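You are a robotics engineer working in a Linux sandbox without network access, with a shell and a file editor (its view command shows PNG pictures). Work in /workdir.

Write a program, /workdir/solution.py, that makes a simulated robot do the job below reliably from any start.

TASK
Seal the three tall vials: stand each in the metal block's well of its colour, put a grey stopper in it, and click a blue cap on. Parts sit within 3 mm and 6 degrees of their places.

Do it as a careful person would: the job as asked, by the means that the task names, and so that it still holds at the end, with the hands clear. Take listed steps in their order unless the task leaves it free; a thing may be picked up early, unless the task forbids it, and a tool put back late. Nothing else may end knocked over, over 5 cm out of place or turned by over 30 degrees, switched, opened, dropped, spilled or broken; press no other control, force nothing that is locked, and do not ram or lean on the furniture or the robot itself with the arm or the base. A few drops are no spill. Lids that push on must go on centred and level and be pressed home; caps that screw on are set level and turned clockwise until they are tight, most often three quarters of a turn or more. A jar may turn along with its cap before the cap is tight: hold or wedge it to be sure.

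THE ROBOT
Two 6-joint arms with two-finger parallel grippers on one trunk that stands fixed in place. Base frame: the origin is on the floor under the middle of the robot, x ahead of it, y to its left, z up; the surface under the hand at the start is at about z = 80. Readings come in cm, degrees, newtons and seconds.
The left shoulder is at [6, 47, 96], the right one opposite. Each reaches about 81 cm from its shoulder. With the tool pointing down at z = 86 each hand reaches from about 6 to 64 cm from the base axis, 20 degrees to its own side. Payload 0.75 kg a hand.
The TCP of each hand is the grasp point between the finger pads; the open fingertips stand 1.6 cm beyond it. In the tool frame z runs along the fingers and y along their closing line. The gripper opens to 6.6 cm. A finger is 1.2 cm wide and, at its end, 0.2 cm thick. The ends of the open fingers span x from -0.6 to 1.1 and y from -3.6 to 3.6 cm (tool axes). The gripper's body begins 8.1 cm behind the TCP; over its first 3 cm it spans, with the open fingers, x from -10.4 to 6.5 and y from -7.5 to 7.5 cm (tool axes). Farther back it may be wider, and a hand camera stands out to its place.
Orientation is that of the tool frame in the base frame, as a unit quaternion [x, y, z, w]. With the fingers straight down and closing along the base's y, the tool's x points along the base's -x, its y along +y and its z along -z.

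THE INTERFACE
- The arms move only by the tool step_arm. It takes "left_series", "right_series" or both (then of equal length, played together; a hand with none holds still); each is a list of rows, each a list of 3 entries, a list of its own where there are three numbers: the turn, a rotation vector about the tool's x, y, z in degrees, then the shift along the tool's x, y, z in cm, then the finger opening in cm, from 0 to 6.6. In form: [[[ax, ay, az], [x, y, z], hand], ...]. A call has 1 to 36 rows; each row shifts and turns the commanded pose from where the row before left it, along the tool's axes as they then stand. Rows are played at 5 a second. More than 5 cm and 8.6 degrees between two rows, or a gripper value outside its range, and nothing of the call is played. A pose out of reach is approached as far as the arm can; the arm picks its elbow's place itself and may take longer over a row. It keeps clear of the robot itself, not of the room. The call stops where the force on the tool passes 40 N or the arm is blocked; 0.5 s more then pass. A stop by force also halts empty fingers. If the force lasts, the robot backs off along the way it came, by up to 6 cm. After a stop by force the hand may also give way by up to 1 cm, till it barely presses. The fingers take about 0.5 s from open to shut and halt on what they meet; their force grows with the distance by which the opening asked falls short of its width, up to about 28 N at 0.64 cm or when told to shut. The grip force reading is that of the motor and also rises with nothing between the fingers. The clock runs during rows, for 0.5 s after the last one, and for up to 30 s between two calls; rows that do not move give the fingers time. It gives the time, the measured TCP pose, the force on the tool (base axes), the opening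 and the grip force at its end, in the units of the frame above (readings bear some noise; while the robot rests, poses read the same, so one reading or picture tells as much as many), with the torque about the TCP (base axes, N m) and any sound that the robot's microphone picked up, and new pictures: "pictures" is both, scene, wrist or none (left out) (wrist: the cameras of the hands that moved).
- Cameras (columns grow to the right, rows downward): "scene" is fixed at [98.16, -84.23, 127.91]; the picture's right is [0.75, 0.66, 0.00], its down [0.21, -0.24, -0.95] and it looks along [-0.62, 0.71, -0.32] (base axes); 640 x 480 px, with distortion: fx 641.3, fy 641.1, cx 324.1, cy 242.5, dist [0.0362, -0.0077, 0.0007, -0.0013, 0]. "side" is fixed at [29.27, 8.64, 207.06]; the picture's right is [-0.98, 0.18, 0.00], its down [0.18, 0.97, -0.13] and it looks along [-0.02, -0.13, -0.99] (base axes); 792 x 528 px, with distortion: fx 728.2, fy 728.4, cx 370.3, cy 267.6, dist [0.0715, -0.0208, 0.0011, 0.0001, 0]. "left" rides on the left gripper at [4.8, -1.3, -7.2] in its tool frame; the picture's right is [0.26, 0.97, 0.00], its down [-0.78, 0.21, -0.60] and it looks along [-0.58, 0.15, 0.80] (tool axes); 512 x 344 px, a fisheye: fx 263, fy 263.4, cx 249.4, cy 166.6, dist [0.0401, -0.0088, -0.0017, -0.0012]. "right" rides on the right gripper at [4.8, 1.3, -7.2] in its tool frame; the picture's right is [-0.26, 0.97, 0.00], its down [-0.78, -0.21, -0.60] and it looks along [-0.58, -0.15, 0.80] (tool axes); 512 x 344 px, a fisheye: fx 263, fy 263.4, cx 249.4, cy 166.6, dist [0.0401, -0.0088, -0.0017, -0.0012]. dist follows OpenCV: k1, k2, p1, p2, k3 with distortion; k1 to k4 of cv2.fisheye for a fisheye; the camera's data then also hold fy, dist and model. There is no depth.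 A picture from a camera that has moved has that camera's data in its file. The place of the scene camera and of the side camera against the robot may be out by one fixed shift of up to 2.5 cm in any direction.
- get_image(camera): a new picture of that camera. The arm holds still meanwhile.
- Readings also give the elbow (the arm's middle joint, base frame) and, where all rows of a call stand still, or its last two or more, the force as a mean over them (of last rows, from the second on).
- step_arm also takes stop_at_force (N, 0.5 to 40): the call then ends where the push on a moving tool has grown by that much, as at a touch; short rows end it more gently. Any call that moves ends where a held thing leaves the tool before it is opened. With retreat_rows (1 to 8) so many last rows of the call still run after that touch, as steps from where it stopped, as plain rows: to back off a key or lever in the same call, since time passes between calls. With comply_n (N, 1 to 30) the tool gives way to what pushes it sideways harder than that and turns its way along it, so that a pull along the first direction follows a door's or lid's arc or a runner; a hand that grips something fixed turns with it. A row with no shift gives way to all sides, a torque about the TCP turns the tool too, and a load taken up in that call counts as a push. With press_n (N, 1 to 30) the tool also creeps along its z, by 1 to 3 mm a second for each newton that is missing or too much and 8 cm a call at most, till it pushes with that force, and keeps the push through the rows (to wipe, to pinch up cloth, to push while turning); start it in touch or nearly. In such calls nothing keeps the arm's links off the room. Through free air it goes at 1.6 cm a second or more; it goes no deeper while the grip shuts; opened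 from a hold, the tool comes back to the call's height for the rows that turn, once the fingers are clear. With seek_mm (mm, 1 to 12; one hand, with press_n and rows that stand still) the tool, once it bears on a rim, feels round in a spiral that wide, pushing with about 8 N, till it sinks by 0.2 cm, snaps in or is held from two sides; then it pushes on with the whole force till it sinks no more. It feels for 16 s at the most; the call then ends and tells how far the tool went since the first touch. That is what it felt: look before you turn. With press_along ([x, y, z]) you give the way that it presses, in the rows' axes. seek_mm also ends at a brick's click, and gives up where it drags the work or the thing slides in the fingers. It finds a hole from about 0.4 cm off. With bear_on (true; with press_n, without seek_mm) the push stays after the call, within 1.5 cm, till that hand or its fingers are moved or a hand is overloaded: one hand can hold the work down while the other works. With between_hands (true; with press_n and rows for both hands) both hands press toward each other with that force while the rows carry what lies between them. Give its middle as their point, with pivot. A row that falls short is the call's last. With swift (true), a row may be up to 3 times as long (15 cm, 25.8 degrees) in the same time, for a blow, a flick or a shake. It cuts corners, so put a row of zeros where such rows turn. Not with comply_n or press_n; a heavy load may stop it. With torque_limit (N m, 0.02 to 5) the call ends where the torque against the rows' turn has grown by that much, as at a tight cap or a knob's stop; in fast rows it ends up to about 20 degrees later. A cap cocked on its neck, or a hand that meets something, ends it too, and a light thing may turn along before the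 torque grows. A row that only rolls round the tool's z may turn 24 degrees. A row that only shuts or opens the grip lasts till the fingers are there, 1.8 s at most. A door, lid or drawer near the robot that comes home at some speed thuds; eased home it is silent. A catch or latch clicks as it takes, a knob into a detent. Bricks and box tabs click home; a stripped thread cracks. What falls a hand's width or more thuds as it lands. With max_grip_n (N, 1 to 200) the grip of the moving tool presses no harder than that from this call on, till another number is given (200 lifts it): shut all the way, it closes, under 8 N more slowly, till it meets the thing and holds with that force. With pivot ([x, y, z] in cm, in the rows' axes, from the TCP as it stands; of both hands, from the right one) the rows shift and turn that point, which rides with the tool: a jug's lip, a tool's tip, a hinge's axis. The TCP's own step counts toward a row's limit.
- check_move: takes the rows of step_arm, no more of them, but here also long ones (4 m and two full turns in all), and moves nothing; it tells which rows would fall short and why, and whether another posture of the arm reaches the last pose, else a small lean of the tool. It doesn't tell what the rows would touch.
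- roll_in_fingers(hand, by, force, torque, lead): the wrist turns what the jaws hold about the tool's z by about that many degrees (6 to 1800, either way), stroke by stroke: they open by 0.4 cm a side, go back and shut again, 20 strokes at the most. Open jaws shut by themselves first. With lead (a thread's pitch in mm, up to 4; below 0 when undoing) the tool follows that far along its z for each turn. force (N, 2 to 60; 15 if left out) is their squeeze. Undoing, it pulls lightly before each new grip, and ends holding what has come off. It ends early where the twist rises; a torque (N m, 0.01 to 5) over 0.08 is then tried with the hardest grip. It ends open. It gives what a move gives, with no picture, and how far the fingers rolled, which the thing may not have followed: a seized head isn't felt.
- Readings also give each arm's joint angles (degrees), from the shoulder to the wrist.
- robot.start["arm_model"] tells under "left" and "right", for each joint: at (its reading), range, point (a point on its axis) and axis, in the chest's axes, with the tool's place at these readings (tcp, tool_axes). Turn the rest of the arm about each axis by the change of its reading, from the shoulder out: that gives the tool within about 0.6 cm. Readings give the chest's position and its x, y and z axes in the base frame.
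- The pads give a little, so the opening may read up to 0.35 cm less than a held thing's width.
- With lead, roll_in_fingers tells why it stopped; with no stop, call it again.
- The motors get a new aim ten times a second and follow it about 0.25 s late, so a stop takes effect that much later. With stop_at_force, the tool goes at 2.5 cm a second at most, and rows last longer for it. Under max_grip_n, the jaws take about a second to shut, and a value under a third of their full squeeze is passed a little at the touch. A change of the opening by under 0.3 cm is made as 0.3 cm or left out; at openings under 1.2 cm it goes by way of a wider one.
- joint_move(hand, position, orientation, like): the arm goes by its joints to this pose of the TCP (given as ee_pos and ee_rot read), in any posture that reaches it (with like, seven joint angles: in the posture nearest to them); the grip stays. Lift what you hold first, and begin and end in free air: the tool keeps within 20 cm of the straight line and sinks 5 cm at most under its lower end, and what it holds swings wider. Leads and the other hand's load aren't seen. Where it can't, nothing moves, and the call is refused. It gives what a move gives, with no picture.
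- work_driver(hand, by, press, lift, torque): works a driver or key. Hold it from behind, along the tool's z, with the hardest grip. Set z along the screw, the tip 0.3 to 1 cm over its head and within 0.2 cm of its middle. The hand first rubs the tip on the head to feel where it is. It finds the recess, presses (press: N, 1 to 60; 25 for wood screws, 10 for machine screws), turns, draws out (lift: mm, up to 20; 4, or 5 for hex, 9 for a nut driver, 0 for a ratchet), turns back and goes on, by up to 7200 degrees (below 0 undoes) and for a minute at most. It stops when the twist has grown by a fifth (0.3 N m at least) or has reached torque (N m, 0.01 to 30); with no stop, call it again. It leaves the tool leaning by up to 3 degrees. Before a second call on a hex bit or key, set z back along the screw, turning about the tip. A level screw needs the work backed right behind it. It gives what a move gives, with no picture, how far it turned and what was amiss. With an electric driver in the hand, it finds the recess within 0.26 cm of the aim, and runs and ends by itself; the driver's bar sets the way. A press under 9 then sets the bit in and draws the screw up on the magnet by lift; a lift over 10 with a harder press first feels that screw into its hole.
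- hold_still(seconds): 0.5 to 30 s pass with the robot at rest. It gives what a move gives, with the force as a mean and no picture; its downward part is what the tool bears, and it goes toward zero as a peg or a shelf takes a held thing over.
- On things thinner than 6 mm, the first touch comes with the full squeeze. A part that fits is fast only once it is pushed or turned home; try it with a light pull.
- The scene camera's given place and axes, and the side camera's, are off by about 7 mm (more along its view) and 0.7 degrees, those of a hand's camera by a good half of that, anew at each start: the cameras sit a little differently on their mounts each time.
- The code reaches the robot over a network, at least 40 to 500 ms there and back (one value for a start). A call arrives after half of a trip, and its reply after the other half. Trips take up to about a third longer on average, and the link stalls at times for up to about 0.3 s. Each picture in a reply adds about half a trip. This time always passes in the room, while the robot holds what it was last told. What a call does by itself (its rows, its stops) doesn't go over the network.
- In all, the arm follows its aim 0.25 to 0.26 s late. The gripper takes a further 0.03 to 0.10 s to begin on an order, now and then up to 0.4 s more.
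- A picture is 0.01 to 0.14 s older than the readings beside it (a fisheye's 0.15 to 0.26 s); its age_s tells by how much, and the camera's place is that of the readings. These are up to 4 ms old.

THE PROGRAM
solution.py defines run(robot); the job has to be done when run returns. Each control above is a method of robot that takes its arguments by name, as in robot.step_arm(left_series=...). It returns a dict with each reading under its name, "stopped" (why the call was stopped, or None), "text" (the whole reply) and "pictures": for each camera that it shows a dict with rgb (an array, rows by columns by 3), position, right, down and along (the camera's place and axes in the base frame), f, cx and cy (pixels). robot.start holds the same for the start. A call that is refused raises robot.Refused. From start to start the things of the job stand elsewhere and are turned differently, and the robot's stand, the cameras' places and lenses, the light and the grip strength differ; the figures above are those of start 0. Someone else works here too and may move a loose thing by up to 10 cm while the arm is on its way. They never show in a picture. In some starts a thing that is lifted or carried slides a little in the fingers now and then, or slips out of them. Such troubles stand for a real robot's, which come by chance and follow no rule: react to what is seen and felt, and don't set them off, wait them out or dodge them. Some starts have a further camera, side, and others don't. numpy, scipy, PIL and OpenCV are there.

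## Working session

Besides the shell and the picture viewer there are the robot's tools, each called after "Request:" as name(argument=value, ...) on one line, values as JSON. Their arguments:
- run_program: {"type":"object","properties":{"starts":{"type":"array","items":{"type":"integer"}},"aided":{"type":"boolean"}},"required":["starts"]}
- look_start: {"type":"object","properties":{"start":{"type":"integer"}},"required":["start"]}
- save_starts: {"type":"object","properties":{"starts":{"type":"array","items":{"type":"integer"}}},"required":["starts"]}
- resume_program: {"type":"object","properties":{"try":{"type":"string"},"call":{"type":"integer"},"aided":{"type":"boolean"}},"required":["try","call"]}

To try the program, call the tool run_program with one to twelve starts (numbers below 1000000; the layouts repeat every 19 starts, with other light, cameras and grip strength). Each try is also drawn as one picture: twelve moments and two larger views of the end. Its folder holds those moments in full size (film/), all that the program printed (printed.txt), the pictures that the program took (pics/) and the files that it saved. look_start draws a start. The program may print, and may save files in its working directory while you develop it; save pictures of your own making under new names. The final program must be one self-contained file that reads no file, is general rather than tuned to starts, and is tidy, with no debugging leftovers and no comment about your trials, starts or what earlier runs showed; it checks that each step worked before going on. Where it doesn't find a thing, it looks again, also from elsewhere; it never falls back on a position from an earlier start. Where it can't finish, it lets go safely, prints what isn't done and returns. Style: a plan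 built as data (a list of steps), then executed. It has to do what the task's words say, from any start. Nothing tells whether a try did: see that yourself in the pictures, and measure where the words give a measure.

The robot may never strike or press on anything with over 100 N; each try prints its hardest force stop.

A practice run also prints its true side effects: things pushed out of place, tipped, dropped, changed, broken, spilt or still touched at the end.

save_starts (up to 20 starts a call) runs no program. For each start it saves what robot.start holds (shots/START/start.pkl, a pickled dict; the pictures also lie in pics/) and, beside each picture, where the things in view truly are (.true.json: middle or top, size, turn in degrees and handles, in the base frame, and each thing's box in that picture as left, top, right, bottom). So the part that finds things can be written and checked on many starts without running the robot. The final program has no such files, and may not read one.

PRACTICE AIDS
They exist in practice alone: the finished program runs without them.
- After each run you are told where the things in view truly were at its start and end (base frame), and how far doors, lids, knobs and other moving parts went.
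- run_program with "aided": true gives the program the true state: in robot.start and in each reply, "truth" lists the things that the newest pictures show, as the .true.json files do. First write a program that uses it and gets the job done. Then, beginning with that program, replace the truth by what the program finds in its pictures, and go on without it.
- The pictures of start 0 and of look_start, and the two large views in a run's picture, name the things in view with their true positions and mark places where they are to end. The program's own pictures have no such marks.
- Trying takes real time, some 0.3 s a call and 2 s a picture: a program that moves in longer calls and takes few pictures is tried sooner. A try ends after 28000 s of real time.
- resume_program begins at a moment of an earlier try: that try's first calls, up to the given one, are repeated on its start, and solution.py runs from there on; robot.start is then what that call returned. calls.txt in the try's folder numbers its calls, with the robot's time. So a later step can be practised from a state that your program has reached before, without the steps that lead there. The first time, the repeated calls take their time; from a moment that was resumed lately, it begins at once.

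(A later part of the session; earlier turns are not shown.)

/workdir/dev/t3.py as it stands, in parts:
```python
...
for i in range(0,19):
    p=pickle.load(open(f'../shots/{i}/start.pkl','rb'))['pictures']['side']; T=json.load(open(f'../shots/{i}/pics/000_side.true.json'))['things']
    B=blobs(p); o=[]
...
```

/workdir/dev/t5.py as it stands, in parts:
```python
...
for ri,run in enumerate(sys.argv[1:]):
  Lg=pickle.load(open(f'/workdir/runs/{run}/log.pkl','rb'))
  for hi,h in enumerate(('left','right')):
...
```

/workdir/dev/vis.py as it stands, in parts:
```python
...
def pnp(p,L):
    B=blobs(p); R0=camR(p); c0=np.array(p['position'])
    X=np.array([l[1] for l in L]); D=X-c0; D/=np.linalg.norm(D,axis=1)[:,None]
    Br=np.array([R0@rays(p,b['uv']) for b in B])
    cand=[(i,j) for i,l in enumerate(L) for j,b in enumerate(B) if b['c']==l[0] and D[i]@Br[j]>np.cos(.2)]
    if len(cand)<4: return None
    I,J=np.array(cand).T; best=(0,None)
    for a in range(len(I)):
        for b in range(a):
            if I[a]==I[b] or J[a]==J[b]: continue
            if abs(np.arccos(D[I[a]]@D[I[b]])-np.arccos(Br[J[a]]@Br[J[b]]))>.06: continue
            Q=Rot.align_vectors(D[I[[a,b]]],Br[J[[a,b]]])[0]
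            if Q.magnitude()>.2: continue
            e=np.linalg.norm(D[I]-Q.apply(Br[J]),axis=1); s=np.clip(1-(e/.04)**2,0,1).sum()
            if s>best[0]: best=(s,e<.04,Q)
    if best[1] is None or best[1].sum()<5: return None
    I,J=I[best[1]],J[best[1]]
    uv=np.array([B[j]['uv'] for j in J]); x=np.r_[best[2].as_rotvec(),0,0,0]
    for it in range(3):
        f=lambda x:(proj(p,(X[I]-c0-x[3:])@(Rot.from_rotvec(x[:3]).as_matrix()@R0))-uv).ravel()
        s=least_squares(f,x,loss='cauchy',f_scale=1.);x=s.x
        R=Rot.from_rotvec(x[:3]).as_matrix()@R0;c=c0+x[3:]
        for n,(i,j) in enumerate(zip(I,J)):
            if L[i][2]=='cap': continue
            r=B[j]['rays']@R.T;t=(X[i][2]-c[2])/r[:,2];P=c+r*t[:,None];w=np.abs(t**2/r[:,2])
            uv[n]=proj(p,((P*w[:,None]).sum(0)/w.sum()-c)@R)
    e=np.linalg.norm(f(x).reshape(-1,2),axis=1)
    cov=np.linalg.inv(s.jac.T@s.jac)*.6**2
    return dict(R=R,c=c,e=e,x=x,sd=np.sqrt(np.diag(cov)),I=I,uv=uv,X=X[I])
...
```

View /workdir/tmp/a.png

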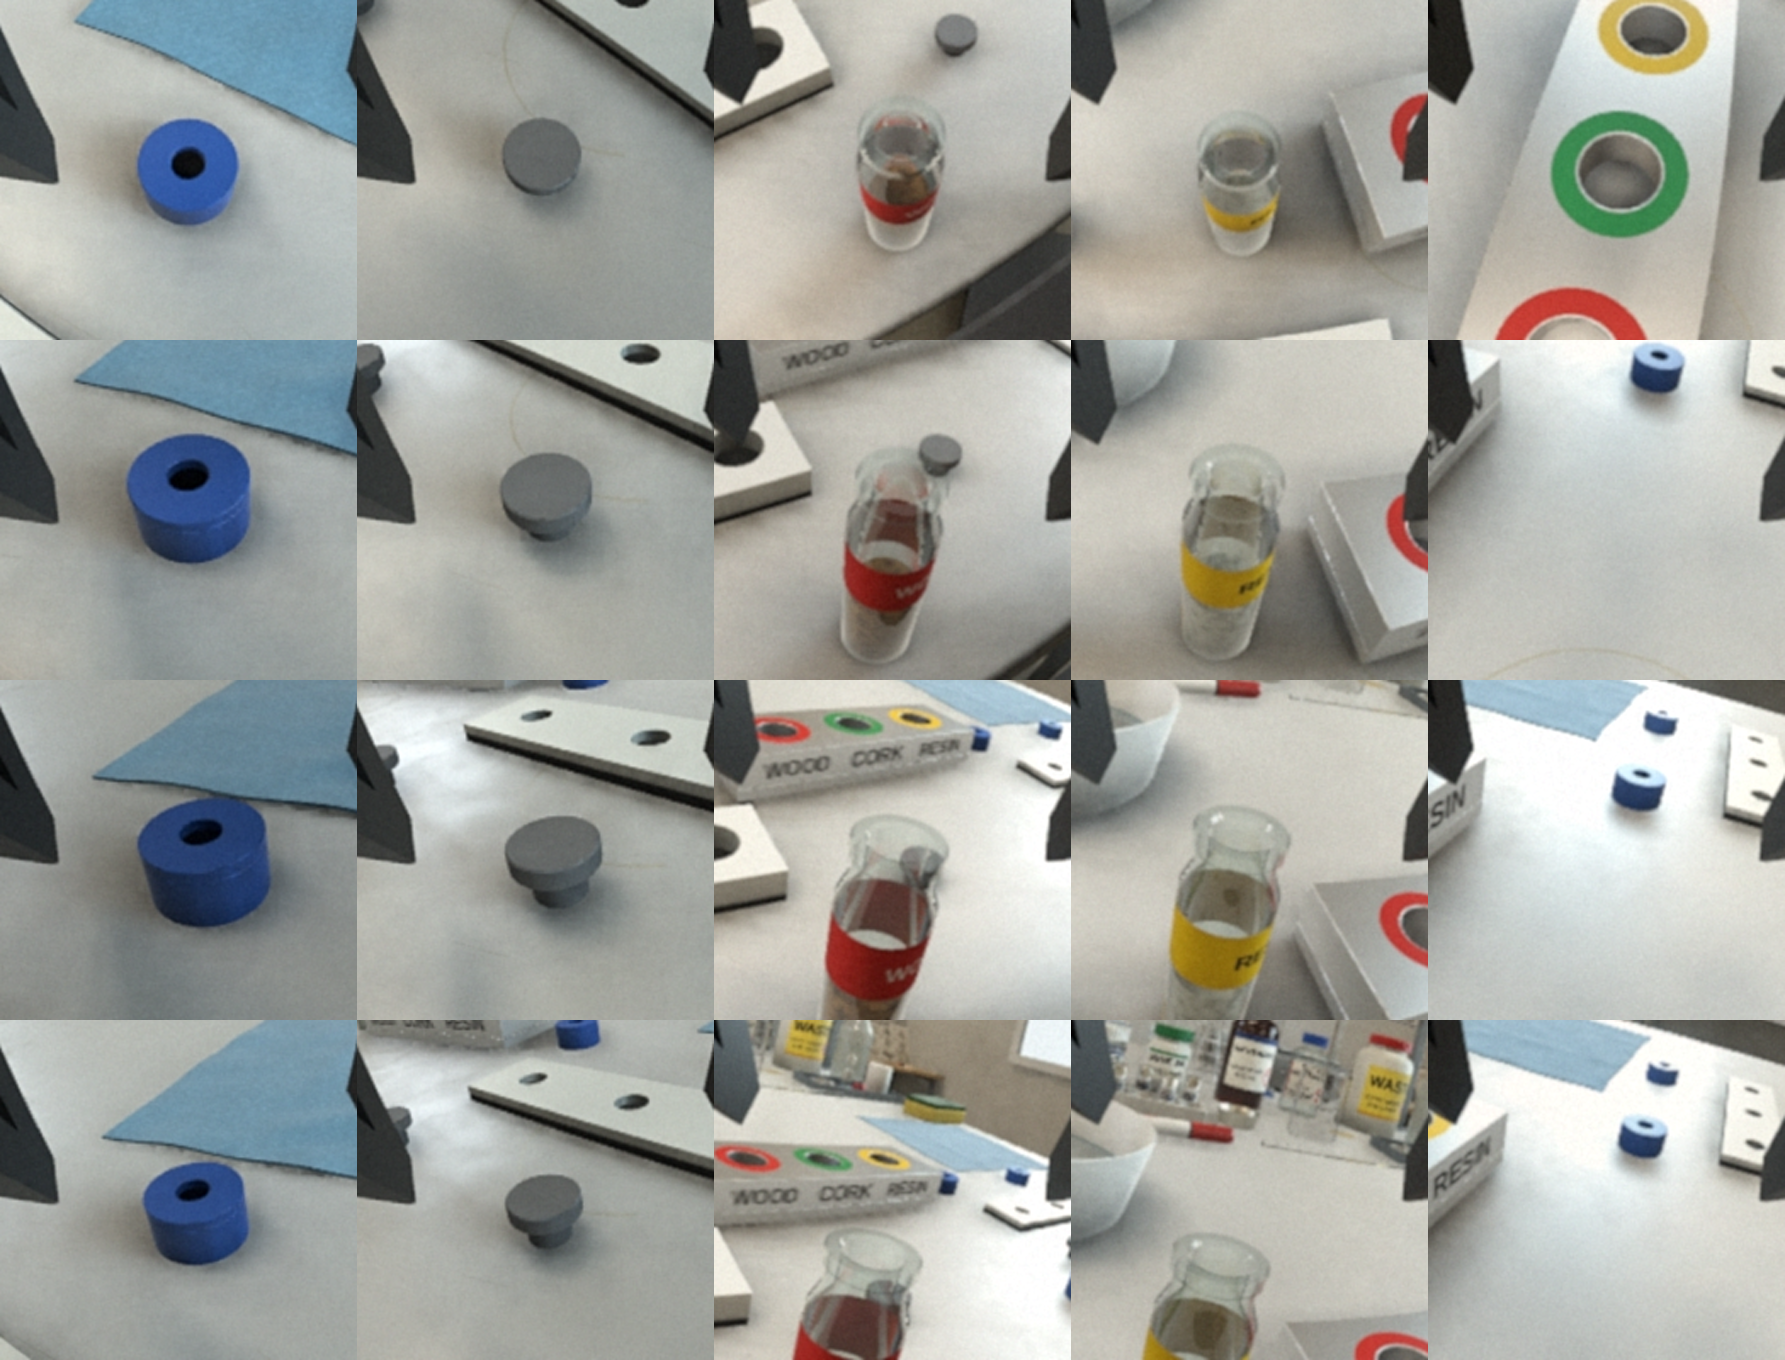

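```bash
mkdir -p /workdir/src; cd /workdir/src; cat > a_base.py <<'EOF'
"""Seal three headspace vials: vial into its well, stopper into the vial, cap on top.

The arms' readings are some degrees off, so the program first calibrates each arm and
its hand camera on the things that lie on the bench.  From then on it measures parts by
fitting their outlines in the hand cameras' pictures.  Lengths are in cm.
"""
from dataclasses import dataclass, field
from itertools import combinations

import cv2
import numpy as np
from scipy.spatial.transform import Rotation

HANDS = ("left", "right")
COLOURS = ("red", "green", "yellow")
UP = np.array([0.0, 0.0, 1.0])

BENCH = 80.0
BLOCK_SIZE = (18.0, 6.0, 2.8)
PITCH = 5.6                 # between neighbouring wells, and between a holder's holes


# ---------------------------------------------------------------- geometry

def unit(v):
    return v / np.linalg.norm(v, axis=-1, keepdims=True)


def turn(rotvec):
    return Rotation.from_rotvec(rotvec).as_matrix()


def turn_between(a, b):
    """Rotation vector, in the base frame, that takes orientation a to b."""
    return Rotation.from_matrix(b @ a.T).as_rotvec()


def angle(a, b):
    return np.degrees(np.arccos(np.clip(unit(a) @ unit(b), -1, 1)))


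def level(azimuth):
    """Horizontal unit vector at this azimuth (degrees)."""
    return np.array([np.cos(np.radians(azimuth)), np.sin(np.radians(azimuth)), 0.0])


def azimuth_of(v):
    return np.degrees(np.arctan2(v[1], v[0]))


def apart(a, b):
    """Horizontal distance."""
    return np.hypot(a[0] - b[0], a[1] - b[1])


def frame_along(axis):
    """Rotation matrix whose third column is the axis."""
    x = unit(np.cross([0.0, 1.0, 0.0] if abs(axis[1]) < 0.9 else [1.0, 0.0, 0.0], axis))
    return np.column_stack([x, np.cross(axis, x), axis])


def leaning(azimuth, lean):
    """Tool orientation with a level closing line; the fingers point down, leaning by
    `lean` degrees toward the azimuth."""
    z = level(azimuth) * np.sin(np.radians(lean)) - UP * np.cos(np.radians(lean))
    y = level(azimuth + 90)
    return np.column_stack([np.cross(y, z), y, z])


class Chain:
    """Kinematics of one arm as its readings have it (six joints, radians)."""
    USED = [0, 1, 3, 4, 5, 6]

    def __init__(self, model, chest):
        self.zero = np.radians(model["at"])[self.USED]
        self.limits = np.radians(model["range"])[self.USED]
        self.axes = unit(np.array(model["axis"], float)[self.USED])
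        self.points = np.array(model["point"], float)[self.USED] + chest
        self.tcp = np.array(model["tcp"]) + chest
        self.tool = Rotation.from_matrix(np.array(model["tool_axes"]).T).as_matrix()
        self.shoulder = self.points[1]

    def forward(self, q):
        """Tool position and orientation, and each joint's axis and a point on it."""
        R, t = np.eye(3), np.zeros(3)
        axes, points = [], []
        turns = turn(self.axes * (q - self.zero)[:, None])
        for axis, point, Q in zip(self.axes, self.points, turns):
            axes.append(R @ axis)
            points.append(R @ point + t)
            R, t = R @ Q, t + R @ (point - Q @ point)
        return R @ self.tcp + t, R @ self.tool, np.array(axes), np.array(points)

    @staticmethod
    def jacobian(p, axes, points):
        return np.vstack([np.cross(axes, p - points).T, axes.T])
EOF
cat > b_vision.py <<'EOF'


# ---------------------------------------------------------------- pictures

@dataclass(frozen=True)
class Shape:
    """A round thing.  Each section is (radius, height, radius, height) about the point
    that stands for the thing, which is `height` over the bench when it stands there."""
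    sections: tuple
    height: float
    foot: float = 0.0       # how far the thing reaches below that point
    top: float = 0.0        # and above it


SHAPES = {
    "ring": Shape(((2.0, 0.0, 2.0, 0.0),), 2.8),
    "vial": Shape(((1.16, -0.85, 1.16, 0.85),), 4.3, 4.3, 3.2),     # its coloured band
    "stopper": Shape(((0.95, -0.2, 0.95, 0.2), (0.5, -1.2, 0.5, -0.6)), 1.2, 1.2, 0.2),
    "cap": Shape(((1.3, -0.7, 1.3, 0.7),), 0.7, 0.7, 0.7),
    "small hole": Shape(((0.6, 0.0, 0.6, 0.0),), 0.8),
    "large hole": Shape(((1.2, 0.0, 1.2, 0.0),), 1.6),
}
KINDS_OF = {"red": ("ring", "vial"), "green": ("ring", "vial"), "yellow": ("ring", "vial"),
            "blue": ("cap",), "grey": ("stopper",), "dark": ("small hole", "large hole")}
TINTS = {"red": (1, -0.7, -0.3), "green": (-0.8, 1, -0.2), "yellow": (0.4, 0.6, -1),
         "blue": (-0.2, -0.8, 1), "grey": (-0.33, -0.34, -0.33), "dark": (-0.33, -0.34, -0.33)}
HUES = {"red": (340, 374), "yellow": (38, 64), "green": (105, 172), "blue": (211, 248)}


@dataclass
class Fit:
    """A shape fitted in one picture."""
    kind: str
    colour: str
    centre: np.ndarray
    axis: np.ndarray
    support: float          # share of the whole outline that lies on an edge
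    agreement: float        # the same share of the part that is in view
    scatter: float          # px
    size: float             # px
    information: np.ndarray


class Picture:
    """A hand camera's picture; R (columns right, down, along) and c place the camera."""

    def __init__(self, data):
        self.rgb = np.ascontiguousarray(data["rgb"]).astype(np.float32)
        self.focal = np.array([data["f"], data.get("fy", data["f"])])
        self.middle = np.array([data["cx"], data["cy"]])
        self.dist = np.array(data.get("dist", [0.0] * 4))[:4]
        axes = np.column_stack([data["right"], data["down"], data["along"]])
        self.R = Rotation.from_matrix(axes).as_matrix()
        self.c = np.array(data["position"], float)
        self.hidden = np.zeros(self.rgb.shape[:2], np.uint8)
        self.masks = self._colour_masks()

    def _bend(self, theta):
        return 1 + sum(k * theta ** (2 * i + 2) for i, k in enumerate(self.dist))

    def project(self, points):
        v = (points - self.c) @ self.R
        r = np.hypot(v[..., 0], v[..., 1]) + 1e-9
        theta = np.minimum(np.arctan2(r, v[..., 2]), 1.5)
        return self.middle + self.focal * v[..., :2] * (theta * self._bend(theta) / r)[..., None]

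    def rays(self, pixels):
        m = (np.asarray(pixels, float) - self.middle) / self.focal
        r = theta = np.linalg.norm(m, axis=-1, keepdims=True) + 1e-9
        for _ in range(6):
            theta = r / self._bend(theta)
        return np.concatenate([m / r * np.sin(theta), np.cos(theta)], -1) @ self.R.T

    def on_plane(self, pixels, z):
        ray = self.rays(pixels)
        return self.c + ray * ((z - self.c[2]) / np.minimum(ray[..., 2:], -1e-3))

    def in_view(self, pixels, margin=2):
        rows, columns = self.hidden.shape
        u, v = np.round(pixels[..., 0]).astype(int), np.round(pixels[..., 1]).astype(int)
        inside = (u >= margin) & (u < columns - margin) & (v >= margin) & (v < rows - margin)
        return inside & (self.hidden[np.clip(v, 0, rows - 1), np.clip(u, 0, columns - 1)] == 0)

    @staticmethod
    def sample(image, pixels):
        return cv2.remap(image, pixels.astype(np.float32), None, cv2.INTER_LINEAR,
                         borderMode=cv2.BORDER_REPLICATE)

    def _colour_masks(self):
        smooth = cv2.GaussianBlur(self.rgb, (0, 0), 0.8)
        grey = smooth.mean(2)
        bright = smooth[(grey > np.percentile(grey, 55)) & (smooth.max(2) < 250)]
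        if len(bright) > 500:
            white = np.median(bright, 0)
            gain = np.clip(white.mean() / white, 0.8, 1.25).astype(np.float32)
            self.rgb, smooth = self.rgb * gain, smooth * gain
        hue, saturation, value = cv2.split(cv2.cvtColor(smooth, cv2.COLOR_RGB2HSV))
        chroma = saturation * value
        masks = {name: ((hue - low) % 360 < high - low) & (saturation > 0.3) & (chroma > 22)
                 for name, (low, high) in HUES.items()}
        around = cv2.morphologyEx(grey, cv2.MORPH_CLOSE, np.ones((75, 75), np.uint8))
        self.shade = grey / np.maximum(around, 1)
        self.plain = (saturation < 0.25) | (chroma < 18)
        return masks

    def blobs(self, colour):
        """Middle and area of each patch of this colour."""
        if colour in self.masks:
            layers = [self.masks[colour]]
        else:
            limits = (0.4, 0.55) if colour == "dark" else (0.45, 0.55, 0.65, 0.75)
            layers = [self.plain & (self.shade < limit) for limit in limits]
        for layer in layers:
            mask = (layer & (self.hidden == 0)).astype(np.uint8)
            for contour in cv2.findContours(mask, cv2.RETR_LIST, cv2.CHAIN_APPROX_SIMPLE)[0]:
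                m = cv2.moments(cv2.convexHull(contour))
                if m["m00"] > 14 and cv2.contourArea(contour, True) < 0:
                    yield np.array([m["m10"], m["m01"]]) / m["m00"], m["m00"]

    def outline(self, kind, centre, axis):
        """Points on the shape's outline (about its centre) and their outward normals."""
        phi = np.linspace(0, 2 * np.pi, 48, endpoint=False)
        circle = np.column_stack([np.cos(phi), np.sin(phi), 0 * phi]) @ frame_along(axis).T
        loops = []
        for r0, z0, r1, z1 in SHAPES[kind].sections:
            points = circle * r0 + axis * z0
            if z1 != z0:
                points = np.vstack([points, circle * r1 + axis * z1])
            hull = cv2.convexHull(self.project(centre + points).astype(np.float32),
                                  returnPoints=False)[:, 0]
            if kind == "vial":      # glass: only the band's near half counts
                facing = np.flatnonzero(circle @ (self.c - centre) > r0)
                if len(facing) > 4:
                    side = circle[facing] @ np.cross(axis, self.c - centre)
                    facing = facing[np.argsort(side)]
                    hull = np.r_[facing, facing[::-1] + len(phi)]
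            loops.append(points[hull])
        pixels = [self.project(centre + loop).astype(np.float32) for loop in loops]
        points, normals = [], []
        for i, (loop, uv) in enumerate(zip(loops, pixels)):
            run = np.r_[0, np.cumsum(np.linalg.norm(np.roll(uv, -1, 0) - uv, axis=1))]
            at = np.linspace(0, run[-1], int(np.clip(run[-1] / 2, 16, 90)), endpoint=False)
            along = np.column_stack([np.interp(at, run, np.r_[x, x[0]]) for x in loop.T])
            here = self.project(centre + along)
            tangent = unit(np.roll(here, -1, 0) - np.roll(here, 1, 0) + 1e-9)
            normal = tangent[:, ::-1] * [1, -1] * np.sign(cv2.contourArea(uv, True))
            keep = np.ones(len(at), bool)
            for other in pixels[:i] + pixels[i + 1:]:
                keep &= [cv2.pointPolygonTest(other, tuple(p), True) < -2 for p in here]
            points.append(along[keep])
            normals.append(normal[keep])
        return np.vstack(points), np.vstack(normals)

    def edges(self, colour, pixels, normals, reach):
        """How far along each normal the colour ends, and whether an edge is there."""
        steps = np.arange(-reach - 2.5, reach + 2.51, 0.5)
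        line = pixels[:, None] + normals[:, None] * steps[:, None]
        beside = normals[:, None, ::-1] * [0.8, -0.8]
        profile = sum(self.sample(self.rgb, line + s * beside) for s in (-1, 0, 1)) / 3
        tint = profile @ np.array(TINTS[colour])
        kernel = np.array([[1, 2, 2, 0, -2, -2, -1]]) / 5
        drop = cv2.filter2D(tint, -1, kernel)
        if colour == "grey":        # a finger behind it is darker, the bench is lighter
            drop = np.abs(drop)
        peak = (drop >= np.roll(drop, 1, 1)) & (drop >= np.roll(drop, -1, 1))
        score = drop * peak * np.exp(-0.5 * (steps / (0.8 * reach)) ** 2) * (abs(steps) <= reach)
        rows, best = np.arange(len(pixels)), np.clip(score.argmax(1), 4, len(steps) - 5)
        before, at, after = (drop[rows, best + i] for i in (-1, 0, 1))
        bend = np.minimum(before - 2 * at + after, -1e-6)
        offset = steps[best] + 0.25 * np.clip((before - after) / bend, -1, 1)
        found = score[rows, best] > 7
        inner = line[rows, best - 3]
        if colour in self.masks:
            mask = cv2.dilate(self.masks[colour].astype(np.uint8), np.ones((3, 3), np.uint8))
            found &= self.sample(mask, inner[None])[0] > 0
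        else:
            found &= self.sample(self.plain.astype(np.uint8), inner[None])[0] > 0
        return offset, found

    def fit(self, kind, colour, centre, axis=UP, reach=6.0, sway=0.0):
        """Move the shape till its outline lies on edges; sway (radians) frees its axis."""
        centre, first_axis = np.array(centre, float), axis
        ray, distance = unit(centre - self.c), np.linalg.norm(centre - self.c)
        first = centre.copy()
        prior = np.zeros((5, 5))
        prior[:3, :3] = np.eye(3) * 1e-2 + np.outer(ray, ray) / (0.06 * distance) ** 2
        prior[3:, 3:] = np.eye(2) / max(sway, 1e-4) ** 2
        for reach in (reach, reach, max(2.0, reach / 2), 2.0, 2.0):
            points, normals = self.outline(kind, centre, axis)
            pixels = self.project(centre + points)
            visible = self.in_view(pixels)
            if visible.sum() < 8:
                return None
            offset, found = self.edges(colour, pixels, normals, reach)
            found &= visible
            if found.sum() < 8:
                return None
            across = frame_along(axis)[:, :2].T
            moves = list(np.eye(3)) + [np.outer(points @ axis, a) - np.outer(points @ a, axis)
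                                       for a in across]
            J = np.column_stack([((self.project(centre + points + 1e-3 * m) - pixels)
                                  * normals).sum(1) * 1e3 for m in moves])
            drift = np.r_[centre - first, across @ (axis - first_axis)]
            step = np.zeros(5)
            for scale in (reach, reach / 2, reach / 4, reach / 4):
                weight = found / (1 + ((offset - J @ step) / scale) ** 2) ** 2
                information = J.T @ (J * weight[:, None])
                step = np.linalg.solve(information + prior, J.T @ (weight * offset) - prior @ drift)
            centre, axis = centre + step[:3], unit(axis + step[3:] @ across)
            if not 0.5 < np.linalg.norm(centre - self.c) / distance < 2:
                return None
        error = np.abs(offset - J @ step)
        good = found & (error < 0.9)
        if good.sum() < 8:
            return None
        return Fit(kind, colour, centre, axis, good.mean(), good.sum() / visible.sum(),
                   np.sqrt(np.mean(error[good] ** 2)), np.ptp(pixels, axis=0).max(), information)
EOF
cat > ../dev/common.py <<'EOF'
import sys, glob, pickle, os
def source(upto='z'):
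    return ''.join(open(f).read() for f in sorted(glob.glob('/workdir/src/*.py')) if os.path.basename(f)[0]<=upto)
exec(compile(source(),'/workdir/tmp/all.py','exec')); open('/workdir/tmp/all.py','w').write(source())
np.set_printoptions(suppress=True,precision=2,linewidth=200)
def load(run): return pickle.load(open(f'/workdir/runs/{run}/log.pkl','rb'))
def draw(pic,fits,k=3,crop=None):
    im=cv2.resize(np.clip(pic.rgb,0,255).astype(np.uint8)[:,:,::-1],None,fx=k,fy=k,interpolation=cv2.INTER_CUBIC).copy()
    for f in fits:
        p,n=pic.outline(f.kind,f.centre,f.axis); uv=(pic.project(f.centre+p)+.5)*k-.5
        for u in uv: cv2.circle(im,(int(round(u[0])),int(round(u[1]))),1,(255,0,255),-1)
        u=uv.min(0); cv2.putText(im,f'{f.kind[:2]}{f.support:.2f}/{f.agreement:.2f}',(int(u[0]),int(u[1])-3),0,.4,(0,90,255),1)
    return im
def sheet(ims,cols,name='/workdir/tmp/a.png'):
    H=max(i.shape[0] for i in ims);W=max(i.shape[1] for i in ims)
    ims=[cv2.copyMakeBorder(i,0,H-i.shape[0],0,W-i.shape[1],0) for i in ims]
    ims+=[ims[0]*0]*(-len(ims)%cols)
    cv2.imwrite(name,np.vstack([np.hstack(ims[i:i+cols]) for i in range(0,len(ims),cols)]))
EOF
cat > ../dev/t7.py <<'EOF'
from common import *
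L=load('005_start6'); V=[l for l in L if l['tag']=='view']; ims=[]
for i,kind,col in [(1,'cap','blue'),(2,'cap','blue'),(4,'stopper','grey'),(5,'stopper','grey'),(6,'stopper','grey'),(7,'stopper','grey'),(9,'vial','red'),(10,'vial','red'),(12,'vial','yellow'),(13,'vial','yellow'),(14,'vial','yellow'),(16,'ring','green')]:
    pic=Picture(V[i]['r']['pictures'][V[i]['h']]); best=None
    for uv,a in pic.blobs(col):
        if a>200 and abs(uv[0]-256)<60 and uv[1]<170:
            X=pic.on_plane(uv,80+SHAPES[kind].height); f=pic.fit(kind,col,X,reach=8)
            if f and (best is None or f.support>best.support): best=f
    if best is None: print(i,'none'); continue
    print(i,kind,best.centre,round(best.support,2),round(best.scatter,2)); u=(pic.project(best.centre)*5).astype(int)
    im=cv2.copyMakeBorder(draw(pic,[best],5),230,230,230,230,0); ims.append(im[u[1]:u[1]+460,u[0]:u[0]+460][::-1,::-1])
sheet(ims,4)
EOF
cd ../dev; python3 t7.py
```

```text
1 cap [42.2  -6.74 81.25] 0.97 0.18
2 cap [42.11 -6.85 81.23] 0.86 0.28
4 stopper [28.41 -5.07 82.23] 1.0 0.15
5 stopper [28.25 -5.31 82.05] 0.86 0.26
6 stopper [28.17 -5.42 81.91] 0.72 0.36
7 stopper [28.17 -5.42 81.95] 0.79 0.36
9 vial [22.5  27.74 83.91] 0.22 0.23
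10 vial [22.37 27.67 83.82] 0.22 0.28
12 none
13 vial [38.31 31.6  83.9 ] 0.25 0.32
14 vial [38.16 31.56 83.85] 0.21 0.38
16 ring [40.76 18.37 83.2 ] 1.0 0.19
```

View /workdir/tmp/a.png

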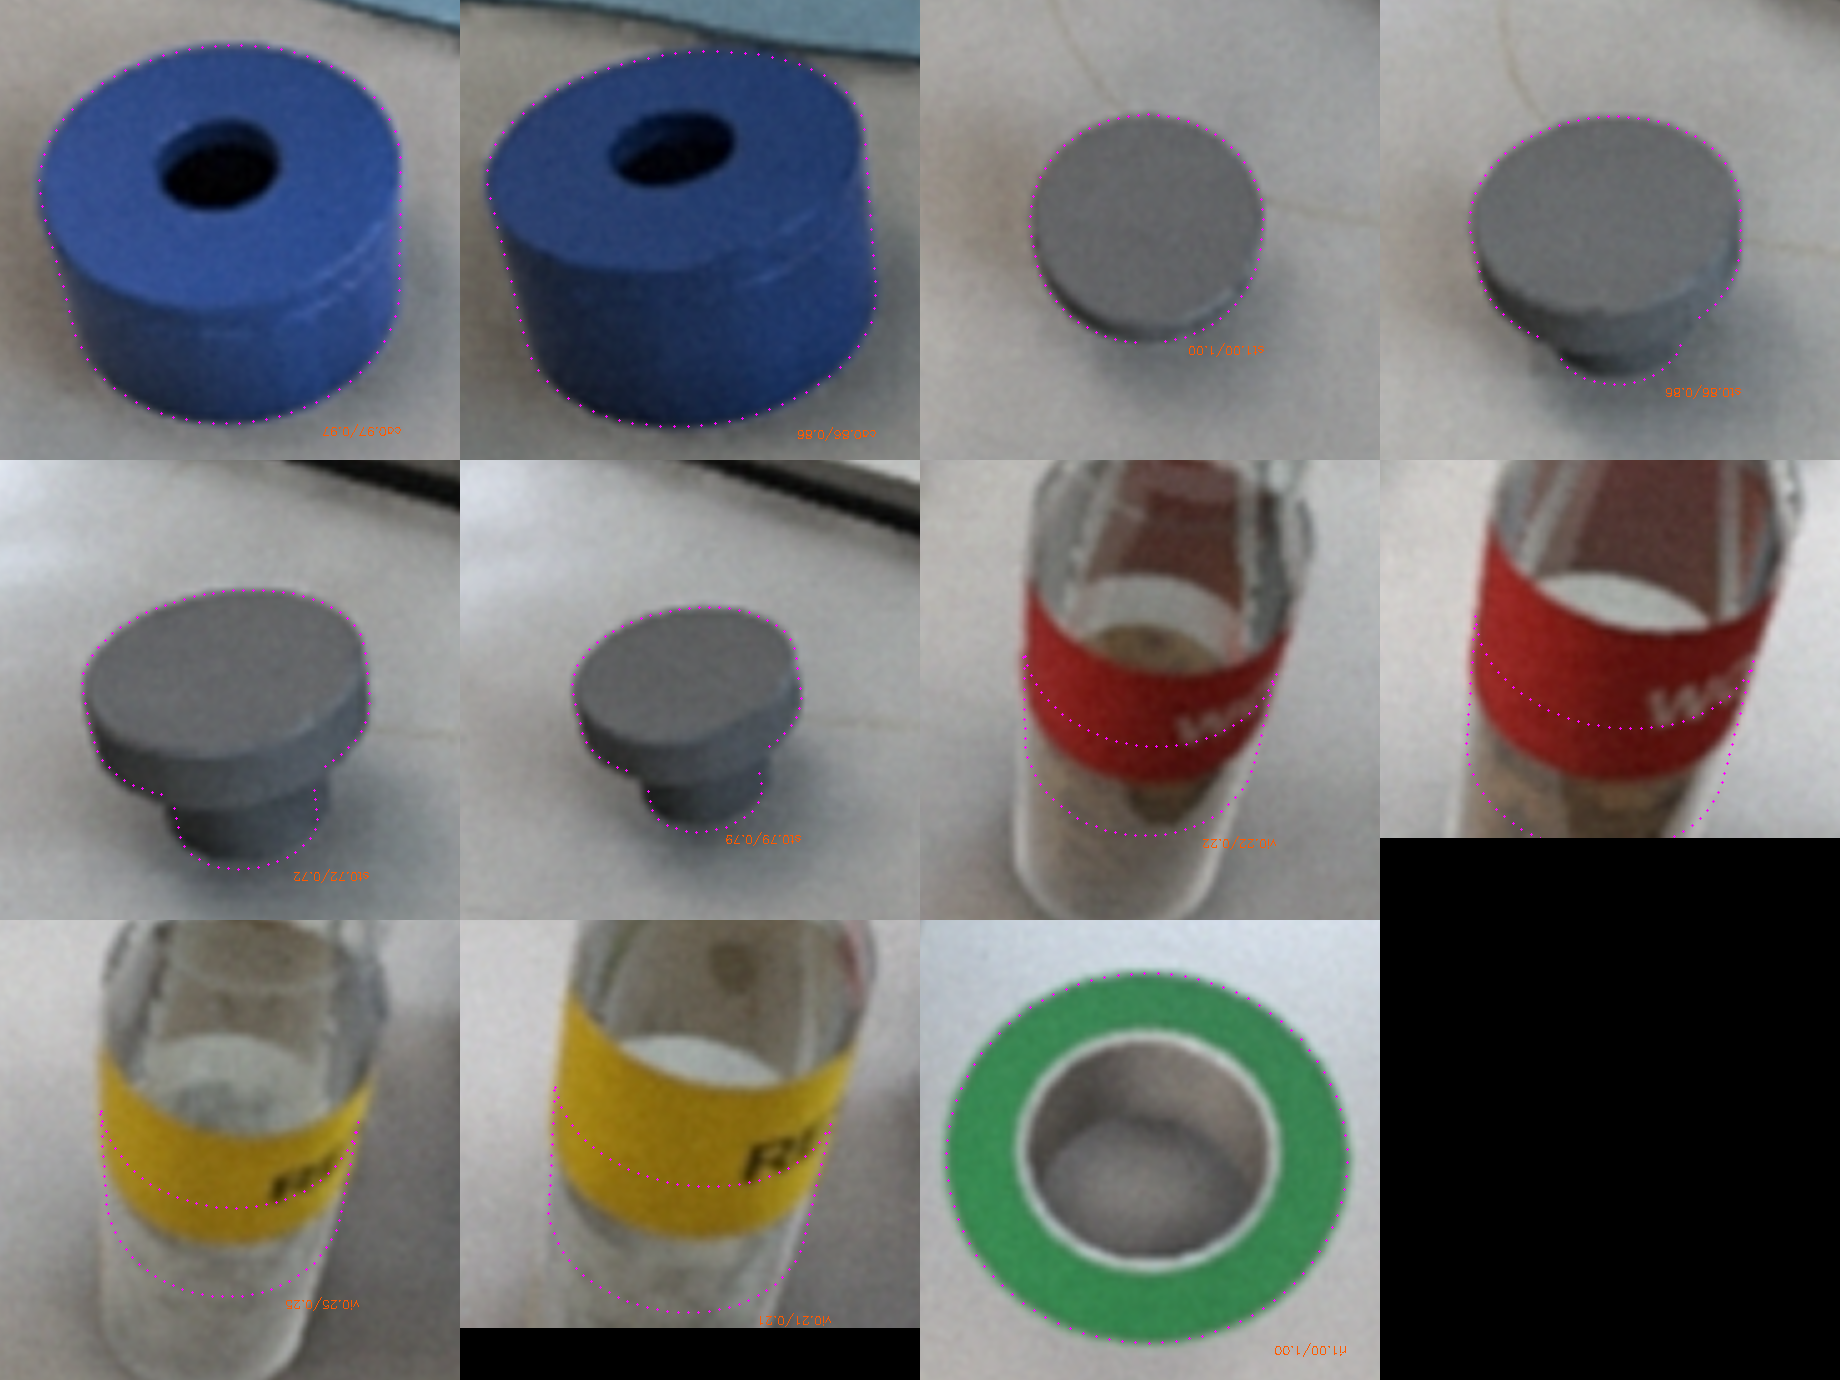

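```bash
cd /workdir/dev; cat > t8.py <<'EOF'
from common import *
L=load('005_start6'); V=[l for l in L if l['tag']=='fing']; ims=[]
for v in (V[0],V[2],V[4],V[7]):
    r=v['r'];pic=Picture(r['pictures']['left']); w=r['left_width']; Rt=Rotation.from_quat(r['left_ee_rot']).as_matrix(); p=np.array(r['left_ee_pos'])
    print(w,(pic.c-p)@Rt)
    g=(255*(np.clip(pic.rgb,0,255)/255)**.5).astype(np.uint8)[:,:,::-1]; k=2.4
    im=cv2.resize(g,None,fx=k,fy=k,interpolation=cv2.INTER_CUBIC).copy()
    for s in(-1,1):
        for X in ([.6,0,1.6],[-.6,0,1.6],[.6,.2,1.6],[-.6,0,0],[1.1,0,0],[.6,0,0]):
            u=(pic.project(p+Rt@(np.array([X[0],s*(w/2+X[1]),X[2]])))+.5)*k-.5
            cv2.circle(im,(int(u[0]),int(u[1])),2,(0,0,255),-1)
    ims.append(im[int(70*k):,int(70*k):int(440*k)])
sheet(ims,2)
EOF
python3 t8.py
```

```text
6.6 [ 4.7  -1.21 -7.21]
4.49 [ 4.7  -1.21 -7.21]
2.51 [ 4.68 -1.25 -7.22]
0.0 [ 4.7  -1.25 -7.22]
```

View /workdir/tmp/a.png

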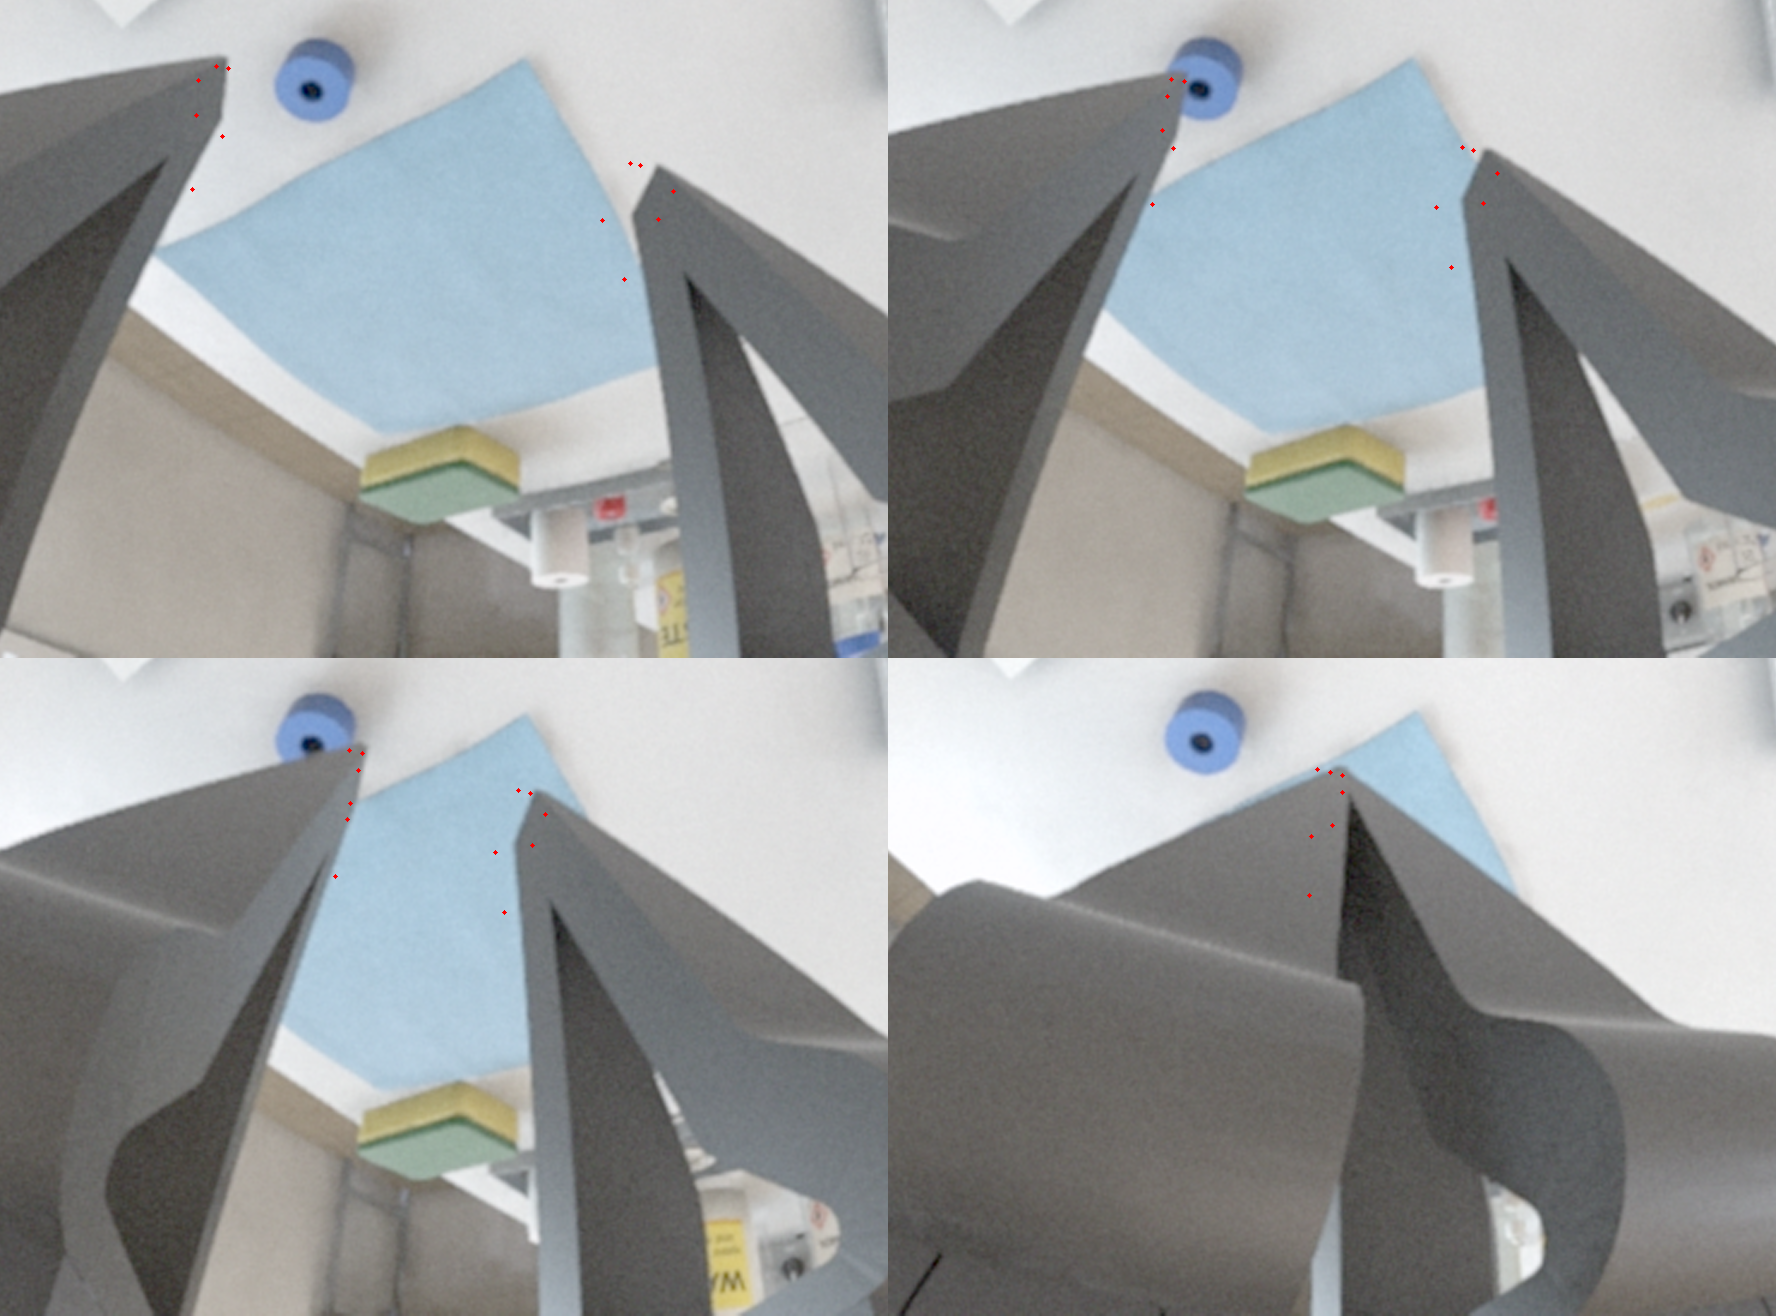

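```bash
cd /workdir/dev; cat > t9.py <<'EOF'
from common import *
from scipy.optimize import least_squares
G=[]
for i in range(19):
    r=pickle.load(open(f'../shots/{i}/start.pkl','rb'))
    for h in HANDS: G.append((h,[r]))
G.append(('left',[l['r'] for l in load('005_start6') if l['tag']=='fing'][:6]))
G.append(('left',[l['r'] for l in load('002_start0')[14:19]]))
items=[]
for g,(h,rs) in enumerate(G):
    for r in rs:
        pic=Picture(r['pictures'][h]); Rt=Rotation.from_quat(r[h+'_ee_rot']).as_matrix()
        pic.c=(pic.c-r[h+'_ee_pos'])@Rt; pic.R=Rt.T@pic.R
        items.append(dict(g=g,pic=pic,w=r[h+'_width'],c=pic.c.copy(),R=pic.R.copy()))
print('given c',np.array([i['c']*[1,np.sign(i['c'][1]),1] for i in items[:38]]).mean(0),np.array([i['c']*[1,np.sign(i['c'][1]),1] for i in items[:38]]).std(0))
def pts(s,w):
    x1,x2,z1,t,bx,by,cx,cy,a,b,z2=s; P=[];T=[]
    for sg in(-1,1):
        A=np.array([x1,0,z1]);B=np.array([x2,0,z2]);C=np.array([x1,t,z1])
        seg=[(A,B-A,np.linspace(.2,.8,8),1),(B,np.array([bx,by,-1]),np.linspace(.3,4,16),1),(C,np.array([cx,cy,-1]),np.linspace(.3,3,16),-1)]
        for o,d,k,f in seg:
            P.append((o+d*k[:,None]+[0,(a*w+b)/2,0])*[1,sg,1]);T.append(np.tile(d*[1,sg,1]*f*sg,(len(k),1)))
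    return np.vstack(P),np.vstack(T)
def setcam(it,x): it['pic'].c=it['c']+x[:3]; it['pic'].R=turn(np.radians(x[3:]))@it['R']
s=np.array([.6,-.35,1.6,.05,0,0,.3,.3,1.03,0,1.6]); X=np.zeros((len(G),6))
for reach in(16,12,6,3,2,2):
    for it in items:
        setcam(it,X[it['g']]);pic=it['pic'];P,T=pts(s,it['w']);uv=pic.project(P);t=unit(pic.project(P+.01*T)-uv);n=t[:,::-1]*[1,-1]
        if n[8]@(pic.project(P[8]+[-1,0,0])-uv[8])<0: n=-n
        o,ok=pic.edges('dark',uv,n,reach); it.update(n=n,uv=uv+n*o[:,None],ok=ok)
    def res(v):
        s=v[:11];X=v[11:].reshape(-1,6);o=[]
        for it in items:
            setcam(it,X[it['g']]);e=((it['pic'].project(pts(s,it['w'])[0])-it['uv'])*it['n']).sum(1)*it['ok'];sc=reach/4
            o.append(np.sign(e)*sc*np.sqrt(np.log1p((e/sc)**2))/.6)
        return np.r_[np.concatenate(o),(X/[.3,.3,.3,.4,.4,.4]).ravel(),(s[3]-.05)*10]
    v=least_squares(res,np.r_[s,X.ravel()],max_nfev=6).x;s=v[:11];X=v[11:].reshape(-1,6)
    e=res(v)[:len(items)*80]*.6;print(reach,s.round(3).tolist(),np.percentile(abs(e[e!=0]),[50,80,95]),(e!=0).mean())
print(X.std(0),X.mean(0),abs(X).max(0),X[-2:],X[12],X[0])
EOF
time python3 t9.py
```

```text
given c [ 4.84  1.27 -7.22] [0.07 0.06 0.02]
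16 [1.043, 0.078, 1.214, 0.093, -0.257, 0.083, 0.208, 0.436, 0.954, 0.014, 1.027] [0.32 0.79 3.02] 0.9010204081632653
12 [0.702, -0.31, 1.937, 0.253, -0.369, 0.102, 0.202, 0.424, 1.041, 0.013, 1.953] [0.11 0.25 0.59] 0.9704081632653061
6 [0.648, -0.372, 2.053, 0.253, -0.36, 0.098, 0.203, 0.423, 1.055, 0.011, 2.06] [0.09 0.21 0.46] 0.9691326530612245
3 [0.888, -0.074, 1.518, 0.243, -0.362, 0.1, 0.204, 0.423, 0.994, 0.011, 1.526] [0.09 0.19 0.42] 0.9691326530612245
2 [1.048, 0.128, 1.158, 0.237, -0.361, 0.099, 0.204, 0.424, 0.954, 0.005, 1.165] [0.09 0.19 0.38] 0.9698979591836735
2 [1.042, 0.121, 1.17, 0.239, -0.362, 0.1, 0.203, 0.424, 0.956, 0.006, 1.178] [0.09 0.19 0.39] 0.9698979591836735
[0.31 0.22 0.37 0.25 0.21 0.31] [ 0.   -0.02  0.   -0.02  0.   -0.01] [0.59 0.48 0.83 0.68 0.57 1.56] [[-0.09  0.05  0.51  0.68 -0.05 -0.13]
 [ 0.25  0.03  0.05 -0.16  0.07  0.06]] [-0.11  0.14  0.53  0.52  0.03 -0.17] [ 0.27  0.03  0.02 -0.17 -0.04  0.14]
real	1m16.884s
user	1m24.692s
sys	0m0.548s
```

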